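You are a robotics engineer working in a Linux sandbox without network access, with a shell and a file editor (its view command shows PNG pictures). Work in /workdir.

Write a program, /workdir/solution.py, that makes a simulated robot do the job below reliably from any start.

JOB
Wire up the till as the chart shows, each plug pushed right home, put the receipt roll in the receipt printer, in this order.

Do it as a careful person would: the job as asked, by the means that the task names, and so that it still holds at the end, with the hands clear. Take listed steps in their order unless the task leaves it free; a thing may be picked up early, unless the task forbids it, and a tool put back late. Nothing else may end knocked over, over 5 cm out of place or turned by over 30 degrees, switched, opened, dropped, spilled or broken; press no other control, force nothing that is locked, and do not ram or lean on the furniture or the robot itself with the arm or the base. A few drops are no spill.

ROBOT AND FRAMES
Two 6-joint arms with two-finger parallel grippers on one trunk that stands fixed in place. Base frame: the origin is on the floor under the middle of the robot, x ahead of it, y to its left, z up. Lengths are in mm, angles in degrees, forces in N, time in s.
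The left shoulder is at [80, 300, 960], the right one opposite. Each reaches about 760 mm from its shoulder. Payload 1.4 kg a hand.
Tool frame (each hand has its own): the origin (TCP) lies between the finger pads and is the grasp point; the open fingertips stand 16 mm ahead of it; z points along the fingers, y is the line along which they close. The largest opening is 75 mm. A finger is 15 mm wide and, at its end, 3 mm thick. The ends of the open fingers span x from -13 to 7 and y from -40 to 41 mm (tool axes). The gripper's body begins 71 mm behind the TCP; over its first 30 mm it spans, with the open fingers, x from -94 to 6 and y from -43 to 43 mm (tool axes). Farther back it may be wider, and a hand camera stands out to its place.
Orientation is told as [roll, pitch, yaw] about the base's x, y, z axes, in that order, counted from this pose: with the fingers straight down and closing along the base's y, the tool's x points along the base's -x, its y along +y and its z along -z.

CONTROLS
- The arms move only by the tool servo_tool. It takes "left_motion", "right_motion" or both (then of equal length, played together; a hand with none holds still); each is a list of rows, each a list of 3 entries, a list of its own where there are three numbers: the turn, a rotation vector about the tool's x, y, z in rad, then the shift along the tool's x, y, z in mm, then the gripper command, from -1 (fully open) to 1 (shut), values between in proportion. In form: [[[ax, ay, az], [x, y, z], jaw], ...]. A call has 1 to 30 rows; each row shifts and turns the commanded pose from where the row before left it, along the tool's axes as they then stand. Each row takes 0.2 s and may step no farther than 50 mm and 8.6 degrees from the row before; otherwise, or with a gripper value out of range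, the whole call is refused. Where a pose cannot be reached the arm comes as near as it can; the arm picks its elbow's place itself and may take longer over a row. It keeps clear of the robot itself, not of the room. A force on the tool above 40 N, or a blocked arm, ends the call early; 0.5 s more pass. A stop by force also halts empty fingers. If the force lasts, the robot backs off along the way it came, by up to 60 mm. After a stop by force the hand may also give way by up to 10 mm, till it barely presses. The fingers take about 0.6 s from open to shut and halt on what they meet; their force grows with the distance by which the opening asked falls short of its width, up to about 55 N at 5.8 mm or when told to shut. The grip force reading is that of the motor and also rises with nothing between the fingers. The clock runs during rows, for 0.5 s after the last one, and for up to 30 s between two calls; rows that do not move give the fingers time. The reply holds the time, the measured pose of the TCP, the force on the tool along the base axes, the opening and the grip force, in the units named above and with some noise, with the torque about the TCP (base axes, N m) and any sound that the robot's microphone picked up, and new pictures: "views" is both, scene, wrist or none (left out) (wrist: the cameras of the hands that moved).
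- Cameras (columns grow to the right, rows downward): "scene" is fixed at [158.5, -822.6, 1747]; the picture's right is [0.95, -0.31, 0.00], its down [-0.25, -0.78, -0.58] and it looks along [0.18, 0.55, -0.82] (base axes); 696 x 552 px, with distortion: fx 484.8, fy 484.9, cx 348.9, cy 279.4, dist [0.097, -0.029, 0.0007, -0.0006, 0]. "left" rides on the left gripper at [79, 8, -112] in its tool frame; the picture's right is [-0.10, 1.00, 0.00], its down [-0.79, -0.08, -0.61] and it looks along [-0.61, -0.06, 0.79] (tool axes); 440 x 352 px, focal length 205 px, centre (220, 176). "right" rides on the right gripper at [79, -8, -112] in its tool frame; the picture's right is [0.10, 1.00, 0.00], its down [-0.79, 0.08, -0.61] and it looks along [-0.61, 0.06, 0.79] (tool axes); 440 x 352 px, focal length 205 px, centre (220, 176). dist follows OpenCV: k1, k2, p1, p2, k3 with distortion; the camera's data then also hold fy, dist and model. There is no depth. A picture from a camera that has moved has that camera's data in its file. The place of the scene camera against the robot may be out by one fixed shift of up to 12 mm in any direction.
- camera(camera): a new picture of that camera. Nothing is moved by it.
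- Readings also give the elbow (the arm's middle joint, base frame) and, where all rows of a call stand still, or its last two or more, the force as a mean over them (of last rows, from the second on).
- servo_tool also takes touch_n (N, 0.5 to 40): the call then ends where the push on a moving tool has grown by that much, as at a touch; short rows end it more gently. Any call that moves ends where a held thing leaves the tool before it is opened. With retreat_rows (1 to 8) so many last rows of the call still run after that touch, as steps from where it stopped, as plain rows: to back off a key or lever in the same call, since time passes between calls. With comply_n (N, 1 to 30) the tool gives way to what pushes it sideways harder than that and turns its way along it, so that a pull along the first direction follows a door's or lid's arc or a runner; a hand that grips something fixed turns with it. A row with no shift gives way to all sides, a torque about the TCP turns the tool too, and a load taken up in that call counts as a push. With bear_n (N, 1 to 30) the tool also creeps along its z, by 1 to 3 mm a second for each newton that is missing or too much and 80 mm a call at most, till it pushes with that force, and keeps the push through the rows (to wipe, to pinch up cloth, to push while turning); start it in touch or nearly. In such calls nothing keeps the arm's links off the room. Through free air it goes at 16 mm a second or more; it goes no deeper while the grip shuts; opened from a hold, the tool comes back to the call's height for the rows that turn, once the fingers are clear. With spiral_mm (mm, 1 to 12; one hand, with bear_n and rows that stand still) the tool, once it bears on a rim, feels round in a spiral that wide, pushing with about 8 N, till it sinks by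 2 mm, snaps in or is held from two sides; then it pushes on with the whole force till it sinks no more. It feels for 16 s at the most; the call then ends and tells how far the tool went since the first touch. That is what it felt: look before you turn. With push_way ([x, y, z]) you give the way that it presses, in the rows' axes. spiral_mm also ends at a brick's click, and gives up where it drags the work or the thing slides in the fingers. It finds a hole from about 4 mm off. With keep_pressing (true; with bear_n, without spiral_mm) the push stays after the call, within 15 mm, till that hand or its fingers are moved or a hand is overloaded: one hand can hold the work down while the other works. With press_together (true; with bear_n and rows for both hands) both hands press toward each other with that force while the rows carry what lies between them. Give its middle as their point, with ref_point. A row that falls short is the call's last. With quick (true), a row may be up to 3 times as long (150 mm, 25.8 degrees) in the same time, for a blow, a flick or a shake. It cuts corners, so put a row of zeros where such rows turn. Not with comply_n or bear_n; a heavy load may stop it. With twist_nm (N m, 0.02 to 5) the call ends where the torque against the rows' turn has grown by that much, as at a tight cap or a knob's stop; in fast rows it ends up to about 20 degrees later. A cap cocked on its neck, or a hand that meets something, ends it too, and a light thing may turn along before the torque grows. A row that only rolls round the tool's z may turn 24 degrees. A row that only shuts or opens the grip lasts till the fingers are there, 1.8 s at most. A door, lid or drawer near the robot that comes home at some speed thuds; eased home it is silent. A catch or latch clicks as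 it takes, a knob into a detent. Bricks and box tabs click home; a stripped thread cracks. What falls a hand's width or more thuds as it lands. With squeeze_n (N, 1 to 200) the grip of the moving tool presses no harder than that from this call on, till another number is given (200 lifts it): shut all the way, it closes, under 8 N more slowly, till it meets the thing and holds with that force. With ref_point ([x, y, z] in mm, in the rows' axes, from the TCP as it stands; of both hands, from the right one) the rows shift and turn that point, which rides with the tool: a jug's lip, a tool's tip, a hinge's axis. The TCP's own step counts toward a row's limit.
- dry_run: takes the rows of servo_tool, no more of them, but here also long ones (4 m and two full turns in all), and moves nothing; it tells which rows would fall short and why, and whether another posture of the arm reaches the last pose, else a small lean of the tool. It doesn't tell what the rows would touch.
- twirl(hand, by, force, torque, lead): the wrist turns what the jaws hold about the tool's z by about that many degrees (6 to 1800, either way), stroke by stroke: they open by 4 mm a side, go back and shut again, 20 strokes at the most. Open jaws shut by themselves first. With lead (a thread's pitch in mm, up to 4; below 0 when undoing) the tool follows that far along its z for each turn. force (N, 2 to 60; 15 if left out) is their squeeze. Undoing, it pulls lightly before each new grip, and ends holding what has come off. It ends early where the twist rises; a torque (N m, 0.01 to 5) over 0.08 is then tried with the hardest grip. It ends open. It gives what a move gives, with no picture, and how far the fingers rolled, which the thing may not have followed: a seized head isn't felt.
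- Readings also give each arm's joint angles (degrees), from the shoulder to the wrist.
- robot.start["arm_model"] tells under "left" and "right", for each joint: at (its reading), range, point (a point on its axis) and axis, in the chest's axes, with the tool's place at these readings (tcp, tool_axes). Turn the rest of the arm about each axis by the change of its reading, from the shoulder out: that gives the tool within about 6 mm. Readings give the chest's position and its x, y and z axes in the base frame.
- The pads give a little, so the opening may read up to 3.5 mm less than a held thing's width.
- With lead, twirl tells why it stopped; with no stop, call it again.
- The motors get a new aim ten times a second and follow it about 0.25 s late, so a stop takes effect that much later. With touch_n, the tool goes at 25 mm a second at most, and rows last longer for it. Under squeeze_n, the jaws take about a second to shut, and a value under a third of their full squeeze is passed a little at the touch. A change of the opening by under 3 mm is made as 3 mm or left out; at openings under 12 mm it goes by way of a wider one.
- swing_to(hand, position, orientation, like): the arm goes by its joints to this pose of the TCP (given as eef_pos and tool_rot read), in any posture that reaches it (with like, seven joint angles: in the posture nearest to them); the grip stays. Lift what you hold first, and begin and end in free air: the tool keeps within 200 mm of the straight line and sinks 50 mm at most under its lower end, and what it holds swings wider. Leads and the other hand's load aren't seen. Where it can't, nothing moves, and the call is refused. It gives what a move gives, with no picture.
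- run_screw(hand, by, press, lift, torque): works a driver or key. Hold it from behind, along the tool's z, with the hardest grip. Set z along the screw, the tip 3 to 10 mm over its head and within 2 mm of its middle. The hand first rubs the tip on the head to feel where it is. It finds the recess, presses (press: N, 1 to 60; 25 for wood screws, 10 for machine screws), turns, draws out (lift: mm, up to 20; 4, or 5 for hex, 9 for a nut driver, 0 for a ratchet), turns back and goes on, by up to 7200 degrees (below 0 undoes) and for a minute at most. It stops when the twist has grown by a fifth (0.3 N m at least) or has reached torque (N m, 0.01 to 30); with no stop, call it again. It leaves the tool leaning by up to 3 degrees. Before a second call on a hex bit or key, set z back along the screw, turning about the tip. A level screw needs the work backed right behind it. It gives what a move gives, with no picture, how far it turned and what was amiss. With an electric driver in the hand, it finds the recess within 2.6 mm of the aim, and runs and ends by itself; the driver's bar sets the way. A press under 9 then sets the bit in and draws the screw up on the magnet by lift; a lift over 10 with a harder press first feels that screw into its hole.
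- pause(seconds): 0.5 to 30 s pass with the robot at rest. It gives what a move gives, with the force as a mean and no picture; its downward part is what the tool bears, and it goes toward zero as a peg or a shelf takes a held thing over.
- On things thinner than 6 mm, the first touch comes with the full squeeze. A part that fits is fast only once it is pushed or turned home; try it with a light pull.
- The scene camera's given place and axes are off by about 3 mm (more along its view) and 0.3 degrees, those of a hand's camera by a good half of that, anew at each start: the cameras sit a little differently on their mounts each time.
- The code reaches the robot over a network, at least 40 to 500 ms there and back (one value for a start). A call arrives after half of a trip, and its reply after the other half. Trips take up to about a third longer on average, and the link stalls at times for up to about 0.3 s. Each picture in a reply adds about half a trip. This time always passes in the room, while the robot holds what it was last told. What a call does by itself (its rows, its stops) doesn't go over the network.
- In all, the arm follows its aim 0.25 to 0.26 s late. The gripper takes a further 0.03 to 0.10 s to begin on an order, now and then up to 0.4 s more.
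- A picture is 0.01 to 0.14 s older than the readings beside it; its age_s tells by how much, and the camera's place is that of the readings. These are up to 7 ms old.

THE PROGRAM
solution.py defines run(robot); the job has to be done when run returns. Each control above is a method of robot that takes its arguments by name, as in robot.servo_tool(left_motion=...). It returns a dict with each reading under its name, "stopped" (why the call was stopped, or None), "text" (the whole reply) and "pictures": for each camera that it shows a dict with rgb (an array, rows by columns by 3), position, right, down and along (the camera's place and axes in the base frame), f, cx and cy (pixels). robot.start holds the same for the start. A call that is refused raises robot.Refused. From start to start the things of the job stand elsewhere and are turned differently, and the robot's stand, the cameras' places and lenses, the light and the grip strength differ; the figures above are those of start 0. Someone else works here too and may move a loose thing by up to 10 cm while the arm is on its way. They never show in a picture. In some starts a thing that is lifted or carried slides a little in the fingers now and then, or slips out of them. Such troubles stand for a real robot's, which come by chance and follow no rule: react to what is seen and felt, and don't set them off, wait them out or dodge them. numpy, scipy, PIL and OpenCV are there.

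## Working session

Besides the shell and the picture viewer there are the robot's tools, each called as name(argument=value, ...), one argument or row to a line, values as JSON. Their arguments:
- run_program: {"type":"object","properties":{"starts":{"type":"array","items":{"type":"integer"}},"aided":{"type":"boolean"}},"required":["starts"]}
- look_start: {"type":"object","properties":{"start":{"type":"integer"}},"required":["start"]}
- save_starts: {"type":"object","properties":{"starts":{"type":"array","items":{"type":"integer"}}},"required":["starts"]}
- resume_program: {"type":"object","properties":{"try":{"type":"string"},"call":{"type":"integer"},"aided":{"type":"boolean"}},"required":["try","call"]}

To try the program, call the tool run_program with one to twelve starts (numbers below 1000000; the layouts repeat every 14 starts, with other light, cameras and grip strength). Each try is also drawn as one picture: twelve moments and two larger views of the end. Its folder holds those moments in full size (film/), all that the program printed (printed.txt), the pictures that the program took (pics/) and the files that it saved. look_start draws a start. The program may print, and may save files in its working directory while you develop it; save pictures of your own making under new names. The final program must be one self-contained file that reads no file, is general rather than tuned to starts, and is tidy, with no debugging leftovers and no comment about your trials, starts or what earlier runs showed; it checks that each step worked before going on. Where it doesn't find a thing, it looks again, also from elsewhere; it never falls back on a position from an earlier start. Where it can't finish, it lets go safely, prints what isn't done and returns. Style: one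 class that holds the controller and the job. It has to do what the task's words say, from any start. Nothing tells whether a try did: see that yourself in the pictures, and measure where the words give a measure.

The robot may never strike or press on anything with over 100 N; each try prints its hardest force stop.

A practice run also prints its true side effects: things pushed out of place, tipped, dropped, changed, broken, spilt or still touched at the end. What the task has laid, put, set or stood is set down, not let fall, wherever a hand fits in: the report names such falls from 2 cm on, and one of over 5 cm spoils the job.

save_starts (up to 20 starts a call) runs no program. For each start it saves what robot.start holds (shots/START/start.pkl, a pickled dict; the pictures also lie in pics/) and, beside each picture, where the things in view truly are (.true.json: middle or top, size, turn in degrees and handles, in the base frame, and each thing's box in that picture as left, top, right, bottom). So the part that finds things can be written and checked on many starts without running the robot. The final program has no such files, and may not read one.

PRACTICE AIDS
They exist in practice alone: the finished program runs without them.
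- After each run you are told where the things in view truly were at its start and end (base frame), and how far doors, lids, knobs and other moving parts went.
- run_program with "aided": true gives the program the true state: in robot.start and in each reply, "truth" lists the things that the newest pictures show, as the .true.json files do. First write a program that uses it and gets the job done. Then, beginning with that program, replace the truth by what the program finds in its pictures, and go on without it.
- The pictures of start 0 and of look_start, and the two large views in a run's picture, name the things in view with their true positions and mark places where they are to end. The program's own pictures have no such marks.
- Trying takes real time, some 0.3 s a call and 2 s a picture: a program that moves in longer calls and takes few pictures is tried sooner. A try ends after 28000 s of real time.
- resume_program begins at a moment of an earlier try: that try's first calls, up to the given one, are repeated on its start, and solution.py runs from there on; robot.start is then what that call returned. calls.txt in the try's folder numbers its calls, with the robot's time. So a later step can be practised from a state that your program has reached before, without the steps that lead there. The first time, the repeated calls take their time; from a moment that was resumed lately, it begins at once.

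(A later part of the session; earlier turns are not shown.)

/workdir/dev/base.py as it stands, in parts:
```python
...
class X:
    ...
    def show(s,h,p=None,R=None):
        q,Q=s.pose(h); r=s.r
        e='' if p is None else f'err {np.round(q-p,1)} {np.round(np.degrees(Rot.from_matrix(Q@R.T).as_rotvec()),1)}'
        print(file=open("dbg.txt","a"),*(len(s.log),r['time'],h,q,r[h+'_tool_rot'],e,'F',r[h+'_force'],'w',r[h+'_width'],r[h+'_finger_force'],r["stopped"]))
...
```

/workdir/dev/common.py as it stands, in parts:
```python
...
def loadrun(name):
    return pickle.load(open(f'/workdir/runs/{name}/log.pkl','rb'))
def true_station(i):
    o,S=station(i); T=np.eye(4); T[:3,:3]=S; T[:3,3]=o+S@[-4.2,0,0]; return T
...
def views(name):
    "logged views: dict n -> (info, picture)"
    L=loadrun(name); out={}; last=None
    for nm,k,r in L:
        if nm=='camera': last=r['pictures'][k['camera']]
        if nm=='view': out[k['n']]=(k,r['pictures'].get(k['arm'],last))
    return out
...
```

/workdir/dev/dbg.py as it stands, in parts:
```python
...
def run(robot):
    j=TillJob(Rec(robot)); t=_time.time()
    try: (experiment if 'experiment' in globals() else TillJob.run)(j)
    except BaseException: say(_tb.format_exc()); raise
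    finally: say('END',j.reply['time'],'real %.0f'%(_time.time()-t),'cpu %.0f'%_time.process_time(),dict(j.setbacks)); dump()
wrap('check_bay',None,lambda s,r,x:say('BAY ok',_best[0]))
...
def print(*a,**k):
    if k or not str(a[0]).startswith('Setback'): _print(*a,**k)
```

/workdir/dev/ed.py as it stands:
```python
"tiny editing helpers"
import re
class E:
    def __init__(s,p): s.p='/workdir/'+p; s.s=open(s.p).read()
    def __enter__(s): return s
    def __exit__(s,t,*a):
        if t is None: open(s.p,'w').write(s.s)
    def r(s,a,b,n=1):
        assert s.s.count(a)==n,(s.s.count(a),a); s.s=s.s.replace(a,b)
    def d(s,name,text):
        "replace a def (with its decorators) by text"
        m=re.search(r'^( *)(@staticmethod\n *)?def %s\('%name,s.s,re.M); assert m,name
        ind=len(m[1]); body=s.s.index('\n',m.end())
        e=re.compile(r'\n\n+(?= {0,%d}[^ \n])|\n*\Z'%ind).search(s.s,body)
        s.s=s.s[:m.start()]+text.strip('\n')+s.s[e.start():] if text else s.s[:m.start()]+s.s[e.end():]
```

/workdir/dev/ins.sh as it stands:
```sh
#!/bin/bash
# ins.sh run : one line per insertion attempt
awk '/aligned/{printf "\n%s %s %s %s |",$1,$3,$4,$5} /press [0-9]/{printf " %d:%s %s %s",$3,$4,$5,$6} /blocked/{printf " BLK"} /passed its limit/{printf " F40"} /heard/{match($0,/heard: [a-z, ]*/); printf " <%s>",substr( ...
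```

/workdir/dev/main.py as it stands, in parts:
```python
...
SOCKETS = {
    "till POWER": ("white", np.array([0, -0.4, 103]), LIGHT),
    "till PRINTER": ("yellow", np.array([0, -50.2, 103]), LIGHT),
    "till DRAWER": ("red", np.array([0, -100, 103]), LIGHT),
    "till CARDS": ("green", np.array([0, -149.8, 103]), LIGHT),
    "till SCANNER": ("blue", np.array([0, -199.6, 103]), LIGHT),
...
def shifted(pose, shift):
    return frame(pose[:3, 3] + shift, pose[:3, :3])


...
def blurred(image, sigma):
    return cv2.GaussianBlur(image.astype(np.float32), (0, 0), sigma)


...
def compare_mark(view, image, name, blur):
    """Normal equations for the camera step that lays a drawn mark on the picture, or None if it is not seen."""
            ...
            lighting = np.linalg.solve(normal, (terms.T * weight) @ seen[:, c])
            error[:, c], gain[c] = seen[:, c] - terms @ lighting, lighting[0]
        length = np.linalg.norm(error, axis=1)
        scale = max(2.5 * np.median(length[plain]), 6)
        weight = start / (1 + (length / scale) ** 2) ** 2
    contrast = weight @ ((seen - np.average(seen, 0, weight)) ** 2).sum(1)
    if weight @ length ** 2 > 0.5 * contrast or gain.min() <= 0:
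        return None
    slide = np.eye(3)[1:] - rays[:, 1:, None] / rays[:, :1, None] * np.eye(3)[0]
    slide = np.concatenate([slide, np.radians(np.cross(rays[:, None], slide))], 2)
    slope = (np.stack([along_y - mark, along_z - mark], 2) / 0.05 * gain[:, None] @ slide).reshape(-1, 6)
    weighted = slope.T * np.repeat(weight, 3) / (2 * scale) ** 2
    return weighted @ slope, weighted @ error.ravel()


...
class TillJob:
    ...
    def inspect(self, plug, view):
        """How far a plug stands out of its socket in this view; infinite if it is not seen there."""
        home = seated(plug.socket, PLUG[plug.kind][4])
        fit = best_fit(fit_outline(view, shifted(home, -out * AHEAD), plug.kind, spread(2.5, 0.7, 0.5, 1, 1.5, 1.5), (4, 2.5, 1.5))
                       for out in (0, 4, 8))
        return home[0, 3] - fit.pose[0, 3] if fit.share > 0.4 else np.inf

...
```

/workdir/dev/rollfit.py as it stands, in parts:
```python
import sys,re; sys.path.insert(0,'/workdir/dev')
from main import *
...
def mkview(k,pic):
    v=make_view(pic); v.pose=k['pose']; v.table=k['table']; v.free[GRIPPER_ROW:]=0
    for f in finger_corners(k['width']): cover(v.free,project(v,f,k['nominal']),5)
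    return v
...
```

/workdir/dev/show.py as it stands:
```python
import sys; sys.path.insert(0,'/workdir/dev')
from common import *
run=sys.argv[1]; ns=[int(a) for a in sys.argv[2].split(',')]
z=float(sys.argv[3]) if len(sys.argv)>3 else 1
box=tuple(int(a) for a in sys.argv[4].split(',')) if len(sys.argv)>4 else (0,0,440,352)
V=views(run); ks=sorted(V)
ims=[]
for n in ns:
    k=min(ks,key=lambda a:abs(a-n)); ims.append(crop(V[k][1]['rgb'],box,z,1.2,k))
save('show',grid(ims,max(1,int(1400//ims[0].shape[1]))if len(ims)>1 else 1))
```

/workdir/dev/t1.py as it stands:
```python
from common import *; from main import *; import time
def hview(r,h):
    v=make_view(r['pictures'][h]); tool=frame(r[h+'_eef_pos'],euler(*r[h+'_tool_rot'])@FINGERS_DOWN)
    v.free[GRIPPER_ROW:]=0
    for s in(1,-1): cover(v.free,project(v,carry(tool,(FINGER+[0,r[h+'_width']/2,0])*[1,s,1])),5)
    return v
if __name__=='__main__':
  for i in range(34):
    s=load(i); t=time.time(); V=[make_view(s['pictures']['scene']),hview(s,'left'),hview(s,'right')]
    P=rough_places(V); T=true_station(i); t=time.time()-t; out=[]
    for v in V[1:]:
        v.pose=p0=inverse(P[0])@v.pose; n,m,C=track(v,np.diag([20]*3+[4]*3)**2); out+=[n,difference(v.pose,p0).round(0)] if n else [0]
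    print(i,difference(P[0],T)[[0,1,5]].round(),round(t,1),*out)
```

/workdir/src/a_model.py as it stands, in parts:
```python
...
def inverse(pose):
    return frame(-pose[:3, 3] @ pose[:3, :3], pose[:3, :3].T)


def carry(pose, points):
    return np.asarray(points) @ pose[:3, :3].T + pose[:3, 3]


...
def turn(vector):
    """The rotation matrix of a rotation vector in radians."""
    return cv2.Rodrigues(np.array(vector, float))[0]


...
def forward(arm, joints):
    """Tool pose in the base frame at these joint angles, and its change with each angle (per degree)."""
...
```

View /workdir/pics/show.png

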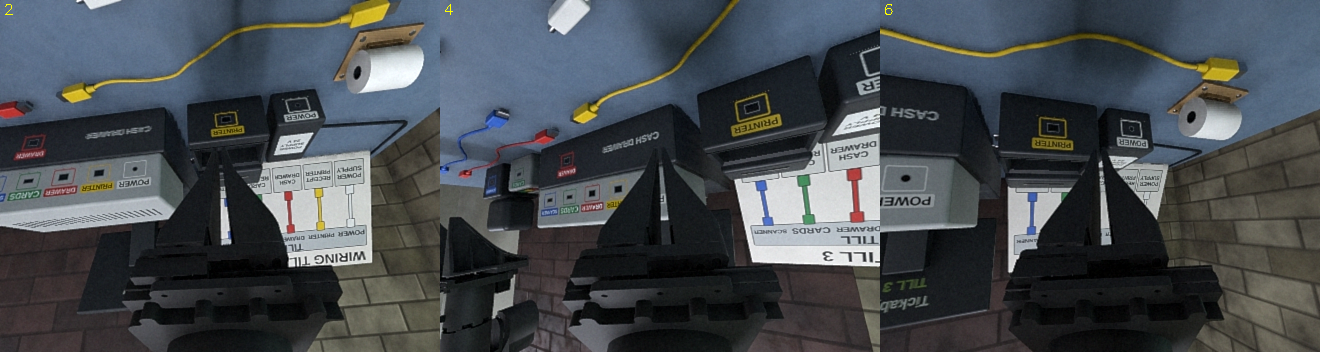

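```bash
cd /workdir/dev; python - <<'E'
from ed import E
with E('src/c_marks.py') if 0 else E('src/b_scene.py') as e: pass
E
grep -n "def compare_mark" ../src/*.py; cat > t5.py <<'E'
import sys; sys.path.insert(0,'/workdir/dev')
import main, inspect
from t1 import *
from rollfit import mkview
src=inspect.getsource(compare_mark).replace("    slide = np.eye(3)[1:]","    lab=(abs(y)<22)&(abs(z-20.5)<5.5); e=error[lab]; ST.append((name,np.ptp(np.median(e,0))/gain.mean() if lab.sum()>5 else -1,gain.max()/gain.min(),(weight@length**2)/contrast,np.mean(length[plain])/gain.mean()))\n    slide = np.eye(3)[1:]",1)
main.ST=ST=[]; exec(src,main.__dict__)
R={0:[],50:[],-50:[]}
for run in ['015_start%d'%i for i in (0,1,3,4,5,7)]:
    V=views(run)
    for n in list(V)[:60:3]:
        k,pic=V[n]
        if k['marks']<2: continue
        v=mkview(k,pic); im=blurred(v.image,0.1)
        for d in R:
            v.pose=shifted(k['pose'],[0,d,0]); ST.clear()
            for s in SOCKETS: main.compare_mark(v,im,s,0.8)
            R[d]+=list(ST)
for d in R:
    A=np.array([r[1:] for r in R[d]]); print(d,len(A)); print(np.percentile(A,[1,5,25,50,75,95,99],axis=0).T)
E
OMP_NUM_THREADS=1 python t5.py 2>&1 | tail -16;  OMP_NUM_THREADS=1 python t1.py | cut -d']' -f1 | tr '\n' ' '
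```

```text
../src/c_marks.py:82:def compare_mark(view, image, name, blur):
0 320
[[-1.   -1.    0.01  0.04  0.06  0.11  0.62]
 [ 1.01  1.02  1.05  1.1   1.17  2.14  9.34]
 [ 0.01  0.02  0.04  0.07  0.13  0.34  0.48]
 [ 0.03  0.04  0.05  0.06  0.08  0.38  0.83]]
50 150
[[ -1.    -1.     0.17   0.3    0.48   1.14   2.37]
 [  1.05   1.1    1.21   1.37   2.04   6.93 107.85]
 [  0.03   0.06   0.14   0.24   0.35   0.47   0.49]
 [  0.03   0.07   0.11   0.15   0.3    1.17   3.57]]
-50 188
[[-1.   -1.    0.06  0.19  0.34  0.53  1.18]
 [ 1.03  1.07  1.18  1.38  2.14 13.5  47.  ]
 [ 0.06  0.08  0.15  0.23  0.33  0.44  0.49]
 [ 0.05  0.08  0.1   0.14  0.53  1.32  3.8 ]]
0 [ 4.  0. -1. 1 [19.  5. -4. 2 [ 9. 55.  0. 3 [ 9. -5.  0. 4 [9. 0. 0. 5 [-16. -25.  -5. 6 [ 14. -10.   4. 7 [  9. -10.  -2. 8 [-1.  0.  0. 9 [19.  8. -3. 10 [-6.  0.  0. 11 [4. 0. 0. 12 [-1. -5.  0. 13 [ 4.  5. -1. 14 [ -6. -15.  -1. 15 [14. 10. -4. 16 [ 9. 10. -3. 17 [ 4. -5.  1. 18 [4. 0. 0. 19 [-16. -20.  -5. 20 [19. 15. -1. 21 [ 9.  0. -2. 22 [4. 0. 0. 23 [-1.  8.  1. 24 [ 39. -10.  -5. 25 [4. 5. 0. 26 [-1. -5.  0. 27 [-11.   0.   4. 28 [ 4.  5. -2. 29 [ 9.  0. -2. 30 [ 9. 10. -3. 31 [ 9. 10.  0. 32 [-1. 10. -2. 33 [ 4.  5. -1. 
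```

```bash
cd /workdir/dev; python - <<'E'
from ed import E
with E('src/c_marks.py') as e:
    e.r('''    if weight @ length ** 2 > 0.5 * contrast or gain.min() <= 0:
''','''    label = (abs(y) < 22) & (abs(z - 20.5) < 5.5)
    miscoloured = blur < 1 and label.sum() > 5 and np.ptp(np.median(error[label], 0)) > 0.16 * gain.mean()
    if miscoloured or weight @ length ** 2 > 0.5 * contrast or gain.min() <= 0:
''')
    e.r("[60] if doubt > 12","[110] if doubt > 12")
E
cat > brief.sh <<'E'
#!/bin/bash
# brief.sh run [width] : one line per step; clean steps are shortened
grep -v -E '^ *[0-9]+   (look|table|press|aligned)' /workdir/runs/$1/dbg.txt | grep -v "!! \['heard: snap[^]]*'\]$" | sed -E 's/ +/ /g' | awk '/WORK|END/{printf "\n"} {printf "%s |", $0}' | sed -E 's/\| ?[0-9]+ (aligned|HOME|MISSED|out|picked)/| \1/g; s/prior \[[^]]*\]//g; s/(HOME|MISSED|out) (till|cash|receipt|power|card) ?[A-Za-z]*/\1/g; s/(HOME|MISSED|out) scanner/\1/g; s/WORK //; s/SETBACK [^:]*: /SB /g; s/\| out -?[01]\.[0-9]+ [01]\.[0-9]+ //g; s/ \| picked w ([0-9.]+)0 +/ w\1 /; s/ \[[0-9.]+, [0-9.]+\]//g; s/(till|cash|receipt) //g; s/\(t43 l-?0 k0 r22 s-3 u0\)//; s/ \/ /\//g; s/MISSED/M/g; s/a [a-z]+ plug //g; s/hand out of reach, approached as far as the arm can//g;s/\| //g' | cut -c1-${2:-200}; echo
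E
for s in 1 4; do echo == $s; ./brief.sh 015_start$s | head -${N:-30}; done
```

```text
== 1

 21 printer : l yellow (-86 62 7/-95)  w15.0 HOME 44 SHIFT (-89 379 7/54) 0 |
 44 PRINTER : l yellow (-64 379 6/54)R-12 (t20 l-26 k0 r12 s0 u4.5) 53 SB the fingers missed 57 SHIFT (-70 410 7/55) 0 |
 57 PRINTER : l yellow (-62 380 5/55) (t20 l-18 k20 r22 s0 u4.5) 64 SB the fingers missed 68 SHIFT (-75 407 7/85) 0 |
 68 PRINTER : l yellow (-50 377 7/55) (t20 l-26 k20 r22 s0 u4.5) 75 SB the fingers missed 79 SHIFT (-70 409 7/56) 0 |
 79 PRINTER : l yellow (-43 379 8/56) (t20 l-26 k20 r22 s0 u0) 86 SB the fingers missed 90 SHIFT (-70 412 7/58) 0 |
 90 PRINTER : l yellow (-43 382 7/58) (t20 l-18 k20 r22 s0 u0) 92 SB is not where it was 94 SHIFT (-70 412 7/88) 0 |
 94 PRINTER : l yellow (-43 382 7/58) (t20 l-10 k20 r22 s0 u4.5) 101 SB the fingers missed |
 103 power supply : l white (-123 405 6/77)R-12 (t43 l-3 k0 r22 s-3 u4.5) w11.6 HOME |
 127 POWER : l white (-189 18 6/-75)  w12.0 HOME 153 SHIFT (-187 -600 6/-89) 0 |
 153 drawer : r green (-187 -445 6/-89) (t20 l0 k0 r22 s0 u0) w16.0 |
 168 drawer : r red (-78 -128 7/78) (t48.5 l0 k0 r22 s-7 u0) w15.0 187 !! ["right : row 1 (row 1: the arm can't take that pose from this posture; short by 0.0 mm and 3.0 degrees)"] HOME |
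 191 DRAWER : r red (-89 -421 7/-63)  w15.2 HOME |
 217 scanner : r blue (-56 -223 5/91) (t43 l0 k-12 r22 s-7 u0) w15.8 HOME |
 240 card reader : r green (-186 -598 6/-88)  w15.6 HOME |
 264 CARDS : r green (-201 -173 5/62)  w15.6 HOME |
 289 SCANNER : r blue (-37 -580 6/-18)  w15.6 HOME |
 333 END 857.50 real 490 cpu 72 {'printer': 0.1, 'PRINTER': 10.2, 'power supply': 0.1, 'POWER': 0.2, 'drawer': 0.6, 'green': 1, 'DRAWER': 0.2, 'scanner': 0.2, 'card reader': 0.2, 'CARDS': 0.2, 'SCANNE

== 4

 21 printer : r yellow (-33 67 5/84) (t43 l-9 k-12 r22 s-3 u4.5) w15.2 51 !! ['stopped in row 12 (right hand): the arm was blocked; the commanded pose is now the measured one'] M M 75 SB did not go in
 82 printer : r yellow (-146 213 7/124) (t43 l-9 k0 r12 s-3 u0) w14.8 M M M HOME 144 SB lies out of reach 144 SB lies out of reach 144 SB lies out of reach 144 SB lies out of reach 144 SB lies out of 
 144 power supply : l white (-167 366 7/90)  w12.1 HOME |
 170 POWER : l white (-168 4 6/-70)R13 (t43 l4 k0 r22 s-3 u0) w12.1 out inf 0.29 HOME 206 SHIFT (-115 -600 6/-92) 0 |
 206 drawer : r blue (-115 -438 6/-92) (t20 l0 k0 r22 s0 u0) w16.0 221 SHIFT (-180 -600 6/-87) 0 |
 221 drawer : r green (-180 -408 5/-87) (t20 l0 k0 r22 s0 u0) w16.0 |
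 234 drawer : r red (-31 -190 6/82) (t48.5 l-9 k-12 r22 s-7 u0) w14.8 HOME |
 258 DRAWER : r red (-92 -427 7/-65) (t43 l0 k0 r22 s-3 u4.5) w14.8 HOME |
 280 scanner : r blue (-104 -251 6/91) (t43 l0 k-12 r22 s-7 u0) w16.0 M HOME |
 313 card reader : r green (-186 -253 6/93) (t43 l0 k-12 r22 s-3 u0) w16.0 HOME |
 341 CARDS : r green (-181 -560 6/-90)R-11 (t43 l-11 k0 r12 s-3 u4.5) w15.6 360 !! ['stopped in row 10 (right hand): the arm was blocked; the commanded pose is now the measured one'] 361 !! ['stopped 
 386 CARDS : r green (-69 -247 5/11)  388 SB lies tipped |
 388 CARDS : r green (-69 -247 9/11)R50 (t43 l34 k0 r12 s1 u0) w16.0 M M M M M M 464 SB did not go into the CARDS socket |
 470 CARDS : r green (-64 -239 6/0) (t43 l0 k0 r22 s-7 u0) 472 SB lies tipped |
 472 CARDS : r green (-60 -239 7/-0)R52 (t43 l36 k0 r12 s-7 u4.5) 481 SB the fingers missed 485 SB lies out of reach 485 SB lies out of reach 485 SB lies out of reach |
 487 SCANNER : r blue (-110 -616 6/-55)  w16.0 M M M M HOME |
 573 END 1701.50 real 1017 cpu 81 {'printer': 1.3000000000000003, 'PRINTER': 11.299999999999999, 'power supply': 0.1, 'POWER': 0.2, 'drawer': 0.7999999999999999, 'blue': 1, 'green': 1, 'DRAWER': 0.2, 
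```

```bash
cd /workdir/dev; sed -i "s/dict(j.setbacks)); dump/{k:int(v) for k,v in j.setbacks.items() if v>=1}); dump/" dbg.py; python show.py 015_start1 24,44,46,50 1 0,0,440,250; cp ../pics/show.png ../pics/a.png; python show.py 015_start4 23,77,84,144 1 0,0,440,250; cp ../pics/show.png ../pics/b.png; python - <<'E'
import cv2,numpy as np
a=cv2.imread('/workdir/pics/a.png');b=cv2.imread('/workdir/pics/b.png')
def fl(a): return np.hstack([a[:250],a[250:,:440]])
cv2.imwrite('/workdir/pics/show.png',cv2.resize(np.vstack([fl(a),fl(b)]),None,fx=.85,fy=.85,interpolation=cv2.INTER_AREA))
E
./ins.sh 015_start4 200 | grep -v HOME | head -30
```

```text
44 [-2.5 1.1 0.5] | 8:[-2.6 1.6 0.0] 15:[-1.4 1.1 -0.0] 21:[-0.3 1.3 0.0] 25:[9.4 -3.7 1.0] 28:[11.3 -3.8 1.3] 29:[11.8 -3.9 1.8] BLK 30:[12.9 -4.2 2.6] MISSED receipt printer
65 [1.9 0.1 1.1] | 8:[1.5 0.1 -1.1] 15:[2.3 -1.5 -1.2] 21:[9.5 -3.4 -0.4] 25:[11.1 -3.5 -0.6] 28:[11.5 -3.6 -0.6] 29:[11.6 -3.4 -0.3] 30:[11.5 -3.1 -0.2] 31:[11.7 -3.4 -0.1] MISSED receipt printer
100 [3.3 1.3 0.5] | 8:[3.2 1.5 0.2] 15:[3.3 1.4 0.0] 21:[3.5 1.6 -0.2] MISSED receipt printer
113 [1.8 0.4 0.9] | 8:[1.6 0.6 0.6] 15:[1.6 0.7 0.6] 21:[1.8 0.7 0.3] MISSED receipt printer
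124 [0.5 1.5 1.1] | 8:[0.2 1.7 1.1] 15:[0.3 1.7 1.1] 21:[0.3 1.8 0.8] MISSED receipt printer
296 [0.6 -0.7 -0.3] | 8:[0.4 -0.7 -0.7] 15:[0.5 -0.9 -0.8] 21:[0.6 -0.9 -0.9] MISSED scanner 
355 [3.0 -0.6 -0.4] | 8:[4.0 -0.3 -0.5] 15:[4.4 -0.2 -0.6] 21:[4.8 -0.2 -0.5] 25:[4.7 -0.1 -0.6] BLK 28:[5.5 -0.2 0.5] BLK 29:[5.2 -0.5 1.2] BLK 30:[5.9 -0.0 1.1] BLK 31:[5.9 -1.1 1.1] MISSED till CAR
370 [2.5 -0.3 1.0] | 8:[3.8 -0.1 0.7] 15:[4.0 -0.1 0.6] 21:[4.2 0.0 0.6] 25:[4.6 -0.1 0.4] BLK 28:[4.8 -0.4 1.5] BLK 29:[5.2 -0.6 2.9] BLK 30:[5.6 -0.1 2.8] BLK 31:[5.4 -0.9 2.5] MISSED till CARDS
408 [6.2 0.9 1.4] | 8:[6.3 0.8 -1.2] 15:[6.5 0.8 -1.1] 21:[6.5 0.7 -1.1] MISSED till CARDS
421 [2.2 -0.2 0.6] | 8:[2.1 -0.2 0.1] 15:[2.1 -0.6 0.1] 21:[2.1 -0.8 -0.2] MISSED till CARDS
430 [0.7 1.9 0.1] | 8:[0.4 2.0 -0.1] 15:[0.6 1.8 0.1] 21:[0.7 1.8 -0.1] MISSED till CARDS
440 [0.5 -0.4 -0.1] | 8:[0.4 -0.4 -0.2] 15:[0.5 -0.4 -0.1] 21:[0.6 -0.6 -0.2] MISSED till CARDS
450 [1.1 -1.1 1.3] | 8:[2.1 -1.5 1.7] 15:[2.3 -1.6 1.6] 21:[2.5 -1.5 1.7] MISSED till CARDS
460 [-1.9 0.5 -2.0] | 8:[-2.1 0.6 -2.1] 15:[-2.0 0.7 -1.9] 21:[-1.9 0.7 -2.1] MISSED till CARDS
503 [0.9 0.8 -0.7] | 8:[0.7 0.9 -0.7] 15:[0.8 0.9 -0.8] 21:[0.9 0.6 -0.8] MISSED till SCANNER
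515 [1.1 -0.7 -0.7] | 8:[0.8 -0.3 -0.8] 15:[0.9 -0.4 -1.0] 21:[1.0 -0.5 -1.2] MISSED till SCANNER
525 [0.4 2.0 0.7] | 8:[0.2 2.3 0.5] 15:[0.4 1.9 0.5] 21:[0.4 2.2 0.1] MISSED till SCANNER
535 [0.5 -1.0 -0.9] | 8:[0.3 -1.0 -1.1] 15:[0.4 -1.2 -1.2] 21:[0.4 -1.2 -1.5] MISSED till SCANNER
```

View /workdir/pics/show.png

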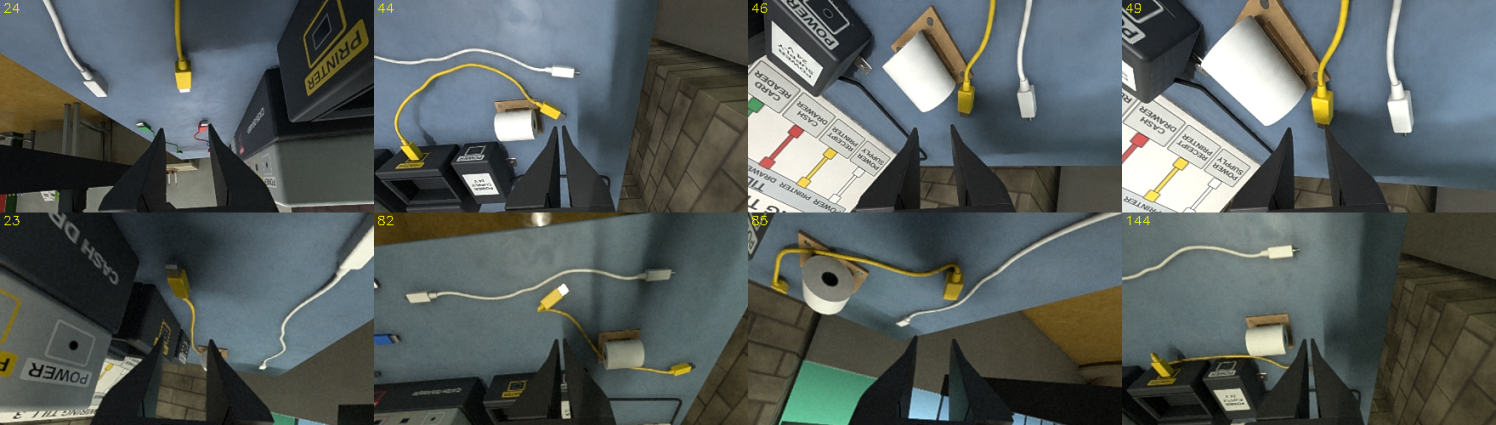

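```bash
cd /workdir/dev; for s in 3 5 7; do echo == $s; ./brief.sh 015_start$s 230| grep -v -E 'w1[0-9.]+ +HOME \|$' ; done; ./brief.sh 015_start0 170 | head -9
```

```text
== 3

 23 printer : l yellow (-104 30 8/-95)P-9 (t43 l0 k0 r22 s-3 u4.5) 26 SB lies tipped |
 26 printer : l yellow (-106 18 8/-92) (t43 l0 k0 r22 s-3 u4.5) w15.0 M HOME 63 SHIFT (-190 -10 6/-84) 0 |
 63 PRINTER : r white (-90 -100 6/-84)R16 (t20 l-10 k180 r22 s0 u4.5) 66 SB lies tipped 66 SHIFT (-190 -13 6/-86) 0 |
 66 PRINTER : r white (-92 -103 7/-86) (t20 l0 k180 r22 s0 u0) w12.0 |
 109 power supply : l white (-103 199 7/-100) (t43 l0 k12 r22 s-3 u0) 111 SB is not where it was |
 113 power supply : l white (-193 -23 7/-115)R16 (t43 l7 k0 r12 s-3 u0) 115 SB lies tipped |
 140 POWER : l white (-51 214 7/94) (t35 l0 k-12 r22 s-3 u0) 142 SB is not where it was |
 144 POWER : l white (-51 214 7/94) (t35 l0 k-12 r22 s-3 u0) 149 SB is not where it was 153 SB lies out of reach 153 SB lies out of reach 153 SB lies out of reach 153 SB lies out of reach 153 SB lies out of reach 158 SHIFT (-145 -
 158 drawer : r blue (-145 -457 6/-86) (t20 l0 k0 r22 s0 u0) w16.0 174 SHIFT (-195 -600 6/-95) 0 |
 174 drawer : r green (-201 -541 5/-95) (t20 l0 k0 r22 s0 u0) w16.0 |
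 287 CARDS : r green (-193 -558 5/-99) (t43 l0 k0 r12 s-3 u0) w15.8 306 !! ["right : row 1 (row 1: the arm can't take that pose from this posture; short by 0.0 mm and 3.0 degrees)"] HOME |
 310 SCANNER : r blue (-146 -670 6/-56)  w16.0 332 !! ["right : row 1 (row 1: the arm can't take that pose from this posture; short by 0.0 mm and 3.0 degrees)"] HOME |
 355 END 1074.60 real 606 cpu 69 {'printer': 1.2000000000000002, 'PRINTER': 1.5000000000000002, 'white': 2, 'power supply': 2.5000000000000004, 'POWER': 10.499999999999998, 'drawer': 0.8999999999999999, 'blue': 1, 'green': 1, 'DRA

== 5

 46 PRINTER : l yellow (-105 387 6/61)  w15.1 65 SB a pose is out of reach 66 !! ['stopped in row 5 (left hand): the force on the tool passed its limit at 40 N (the readings are from after the stop); the commanded pose is now the 
 66 power supply : r white (-203 279 7/99)  67 !! ['stopped in row 5 (left hand): the force on the tool passed its limit at 40 N (the readings are from after the stop); the commanded pose is now the measured one'] 67 SB the arm wa
 67 power supply : r white (-203 279 7/99)  68 !! ['stopped in row 5 (left hand): the force on the tool passed its limit at 40 N (the readings are from after the stop); the commanded pose is now the measured one'] 68 SB the arm wa
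 93 POWER : l white (-222 409 6/79) (t43 l0 k0 r12 s1 u0) w12.0 M HOME 138 SHIFT (-94 -600 6/-101) 0 |
 138 drawer : r blue (-94 -495 6/-101) (t20 l0 k0 r22 s0 u0) w15.9 |
 198 scanner : r blue (-46 -254 6/88) (t43 l0 k-12 r22 s-7 u0) 205 !! ['the right forearm leant on something, up to 11 N'] 206 !! ['the right forearm leant on something, up to 10 N'] 207 !! ['the right forearm leant on something, 
 212 scanner : r blue (-46 -252 4/88) (t43 l0 k-12 r22 s-7 u4.5) 219 !! ['the right forearm leant on something, up to 9 N'] 220 !! ['the right forearm leant on something, up to 12 N'] 221 !! ['the right forearm leant on something,
 226 scanner : r blue (-45 -250 4/88) (t43 l-0 k-12 r22 s-7 u4.5) 230 !! ['the right forearm leant on something, up to 8 N'] 231 !! ['the right forearm leant on something, up to 8 N'] 232 !! ['the right forearm leant on something,
 314 SCANNER : r blue (-42 -235 6/13)  w15.6 M M M HOME out 7.23 0.52 out 7.90 0.74 out 6.59 0.46 |
 383 check : r yellow (-19 -50 103/-0) (t43 l0 k0 r22 s-3 u4.5) w14.8 398 !! ['stopped in row 9 (right hand): the arm was blocked; the commanded pose is now the measured one'] 399 !! ['stopped in row 9 (right hand): the arm was bl
 431 PRINTER : r yellow (-89 116 7/15) (t48.5 l0 k0 r22 s-3 u0) w15.1 451 !! ['heard: pop'] M 468 !! ['stopped in row 11 (right hand): the arm was blocked; the commanded pose is now the measured one'] M 473 SB did not go into the 
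 503 printer : r yellow (-123 -22 7/-20)  w14.8 M HOME |
 545 PRINTER : r yellow (-38 128 6/3) (t43 l0 k0 r22 s-3 u4.5) 548 SB is not where it was |
 551 PRINTER : r yellow (-38 128 6/3) (t43 l0 k0 r22 s-3 u4.5) 554 SB is not where it was |
 557 PRINTER : r yellow (-29 169 7/-27)R13 (t43 l13 k0 r22 s-3 u4.5) 568 SB the fingers missed 570 SB lies out of reach 570 SB lies out of reach 570 SB lies out of reach |
 591 END 1538.80 real 1044 cpu 100 {'printer': 0.30000000000000004, 'PRINTER': 10.799999999999999, 'power supply': 4.5, 'POWER': 0.2, 'drawer': 0.5, 'blue': 1, 'DRAWER': 0.2, 'scanner': 3.8000000000000007, 'card reader': 0.2, 'CAR

== 7

 47 PRINTER : l yellow (-112 336 7/41) (t43 l0 k0 r22 s-7 u4.5) w14.8 67 SB a pose is out of reach 68 !! ['stopped in row 6 (left hand): the force on the tool passed its limit at 40 N (the readings are from after the stop); the co
 95 POWER : r white (-173 30 6/-61) (t35 l0 k12 r22 s-3 u0) w12.1 M HOME 134 SHIFT (-136 -600 6/-80) 0 |
 134 drawer : r blue (-136 -463 6/-80) (t20 l0 k0 r22 s0 u0) w15.8 |
 173 DRAWER : r red (-83 -407 7/-55)  w14.9 HOME 196 SHIFT (-145 -253 6/67) 0 |
 196 scanner : r blue (-170 -253 6/97) (t0 l0 k0 r22 s0 u0) w16.0 |
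 233 card reader : r green (-206 -191 5/94)R-14 (t43 l-5 k-12 r22 s-3 u4.5) w15.7 252 !! ['stopped in row 11 (right hand): the arm was blocked; the commanded pose is now the measured one'] HOME |
 258 CARDS : r green (-179 -531 6/-80)  w16.0 267 !! ['heard: pop'] HOME out inf 0.21 out inf 0.24 out inf 0.23 |
 308 scanner : r blue (-85 -256 5/98)R23 (t43 l7 k-12 r12 s-3 u4.5) 308 SB there is no free way |
 308 scanner : r blue (-85 -256 5/98)R23 (t43 l7 k-12 r12 s-3 u4.5) 308 SB there is no free way |
 308 scanner : r blue (-55 -365 5/-88) (t43 l9 k-12 r22 s-7 u0) 310 SB lies tipped |
 310 scanner : r blue (-55 -369 5/-87)P9 (t35 l0 k0 r22 s-3 u0) 312 SB lies tipped |
 381 roll (-46 324 31/-1) w56.9 400 BAY ok 0.92 |
 401 END 1111.10 real 662 cpu 66 {'printer': 0.1, 'PRINTER': 1.2, 'power supply': 1.2000000000000002, 'POWER': 0.2, 'drawer': 0.6, 'blue': 1, 'DRAWER': 0.2, 'scanner': 5.499999999999999, 'card reader': 0.2, 'CARDS': 0.2, 'SCANNER'


 23 printer : l yellow (-33 1 7/-91) (t48.5 l9 k12 r22 s-3 u0) w14.8 HOME 47 SHIFT (-190 68 6/-92) 0 |
 47 PRINTER : r white (-86 68 7/-92) (t20 l0 k180 r22 s0 u0) w12.0 62 SHIFT (-70 277 7/49) 0 |
 62 PRINTER : l yellow (-105 367 7/49) (t35 l0 k0 r22 s0 u4.5) w14.8 |
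 75 PRINTER : r yellow (-71 282 7/27) (t43 l9 k12 r22 s-3 u0) w15.0 HOME 105 SHIFT (-97 391 6/64) 0 |
 105 power supply : l white (-72 391 7/64) (t20 l-26 k20 r22 s0 u4.5) 113 SB the fingers missed |
 115 power supply : l white (-193 65 7/-94) (t43 l0 k0 r22 s-7 u0) w12.0 HOME |
 142 POWER : l white (-71 405 6/13)  w12.0 HOME 170 SB lies out of reach 170 SB lies out of reach 170 SB lies out of reach 172 SHIFT (-176 -600 6/-89) 0 |
 172 drawer : r green (-176 -550 5/-89) (t20 l0 k0 r12 s0 u4.5) w15.6 |
```

```bash
cd /workdir/dev; cat > links.py <<'E'
import sys; sys.path.insert(0,'/workdir/dev')
from t1 import *
np.set_printoptions(precision=0,suppress=True)
run=sys.argv[1]; L=loadrun(run); j=TillJob(SimpleNamespace(start=L[0][2])); T=true_station(int(run.split('start')[1]))
def links(arm,joints):
    axes,shift,pts,hs=np.eye(3),np.zeros(3),[],[]
    for axis,point,angle in zip(arm.axes,arm.points,np.radians(joints-arm.zero)):
        pts.append(axes@point+shift); hs.append(axes@axis); step=turn(axis*angle); shift,axes=shift+axes@(point-step@point),axes@step
    return np.array(pts),np.array(hs)
for nm,k,r in L:
    if nm=='drive' and k['n'] in map(int,sys.argv[2].split(',')):
        arm=j.arms[k['arm']=='right']; P,H=links(arm,k['q']); print(k['n'],k['q'],*carry(inverse(T),P[2:]),'tcp',(inverse(T)@forward(arm,k['q'])[0])[:3,3])
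a=j.arms[1]; print(a.limits); print(a.points, a.axes.round(1), a.tool[:3,3],a.zero)
E
python links.py 015_start5 200,202,204,205,206,207,220,231; grep -E '^ *(199|20[0-9]) ' ../runs/015_start5/dbg.txt | cut -c1-140; ./ins.sh 015_start5 | sed -n 3p; grep -E '^ *6[0-6] ' ../runs/015_start5/dbg.txt | cut -c1-110; python links.py 015_start5 62,63,64,65,66 | head -5
```

```text
200 [ -25.   35.   98.   55.   48. -109.] [-279. -273.  435.] [ -80. -366.  311.] [ -55. -378.  232.] [ -84. -339.  212.] tcp [ -64. -286.   86.]
202 [ -21.   42.   98.   44.   48. -104.] [-251. -271.  415.] [ -63. -343.  263.] [ -32. -355.  186.] [ -62. -318.  163.] tcp [ -41. -266.   37.]
204 [ -21.   43.   98.   44.   48. -104.] [-250. -271.  415.] [ -63. -342.  262.] [ -32. -354.  185.] [ -63. -317.  163.] tcp [ -44. -263.   37.]
205 [ -21.   43.   99.   39.   48. -104.] [-248. -272.  412.] [ -63. -342.  256.] [ -28. -356.  181.] [ -57. -319.  156.] tcp [ -30. -269.   30.]
206 [ -21.   43.   99.   39.   48. -104.] [-248. -272.  412.] [ -64. -342.  256.] [ -28. -356.  181.] [ -57. -319.  156.] tcp [ -29. -269.   30.]
207 [ -21.   43.  100.   37.   47. -104.] [-250. -271.  414.] [ -68. -341.  254.] [ -31. -355.  180.] [ -60. -319.  154.] tcp [ -29. -269.   29.]
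220 [ -21.   43.   99.   40.   47. -104.] [-248. -271.  413.] [ -63. -341.  257.] [ -29. -354.  181.] [ -59. -317.  157.] tcp [ -33. -265.   31.]
231 [ -21.   42.   99.   46.   48. -104.] [-251. -270.  415.] [ -64. -341.  262.] [ -36. -352.  183.] [ -68. -315.  163.] tcp [ -53. -259.   37.]
[[-148.  -88.    2.  -88.    2. -118.]
 [ 173.  118.  175.   88.  178.  118.]]
[[  60. -300.  919.]
 [  72. -316.  960.]
 [ 141. -411. 1197.]
 [ 284. -605. 1123.]
 [ 308. -638. 1049.]
 [ 284. -606. 1014.]] [[ 0.  0.  1.]
 [ 1.  1.  0.]
 [ 1.  1.  0.]
 [ 1.  1.  0.]
 [-1.  1. -0.]
 [ 0. -0. -1.]] [ 240. -606.  883.] [-54.  26.  94.  59.  90. -53.]
 200   look r marks 1 [-65.5 -285.3 85.1 -0.3 -42.7 76.0] corr [0.4 -0.6 0.1]
 204   look r marks 1 [-46.0 -262.5 35.9 0.1 -43.0 76.1] corr [-0.1 0.3 0.1]
 205 !! ['the right forearm leant on something, up to 11 N']
 206 !! ['the right forearm leant on something, up to 10 N']
 207 !! ['the right forearm leant on something, up to 7 N']
 208 !! ['the right forearm leant on something, up to 7 N']
 208 SETBACK scanner : the fingers missed a blue plug [26.0, 0.0]
 209 !! ['the right forearm leant on something, up to 10 N']
61 [4.5 1.1 0.1] | 8:[9.2 0.4 0.2] 15:[11.6 -0.1 0.7] <snap> 21:[15.7 0.2 0.6] F40 F40 F40 F40 F40 F40 F40 F40
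  60   look l marks 6 [-39.3 -50.0 113.0 0.1 -42.5 -0.7] corr [-0.4 -0.2 -0.2] held 0.89 [7.3 -0.7 -7.6 0.0 -4
  61   aligned [4.5 1.1 0.1]
  62   press 8 [9.2 0.4 0.2]
  63   press 15 [11.6 -0.1 0.7]
  64 !! ['heard: snap']
  64   press 21 [15.7 0.2 0.6]
  65 SETBACK till PRINTER : a pose is out of reach [29.1, 2.1]
  66 !! ['stopped in row 5 (left hand): the force on the tool passed its limit at 40 N (the readings are from 
  66 SETBACK power supply : the arm was stopped (stopped in row 5 (left hand): the force on the tool passed it
  66 WORK power supply : r white (-203 279 7 / 99) (t43 l0 k0 r22 s-3 u0)
62 [ 55.  68.  32.  49. 124.  46.] [-282.  184.  319.] [-137.  -21.  334.] [-95. -79. 291.] [-90. -52. 245.] tcp [-30. -56. 121.]
63 [ 54.  71.  26.  53. 124.  46.] [-279.  181.  307.] [-134.  -23.  335.] [-92. -81. 291.] [-87. -54. 246.] tcp [-28. -57. 121.]
64 [ 54.  71.  27.  51. 124.  46.] [-278.  182.  307.] [-132.  -22.  334.] [-89. -80. 290.] [-84. -53. 245.] tcp [-24. -57. 121.]
65 [ 54.  71.  27.  51. 124.  46.] [-276.  183.  307.] [-127.  -18.  334.] [-84. -76. 291.] [-79. -49. 245.] tcp [-19. -52. 121.]
66 [ 54.  59.  53.  32. 123.  51.] [-292.  202.  358.] [-144.   -1.  325.] [-99. -62. 289.] [-92. -40. 242.] tcp [-25. -59. 123.]
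```

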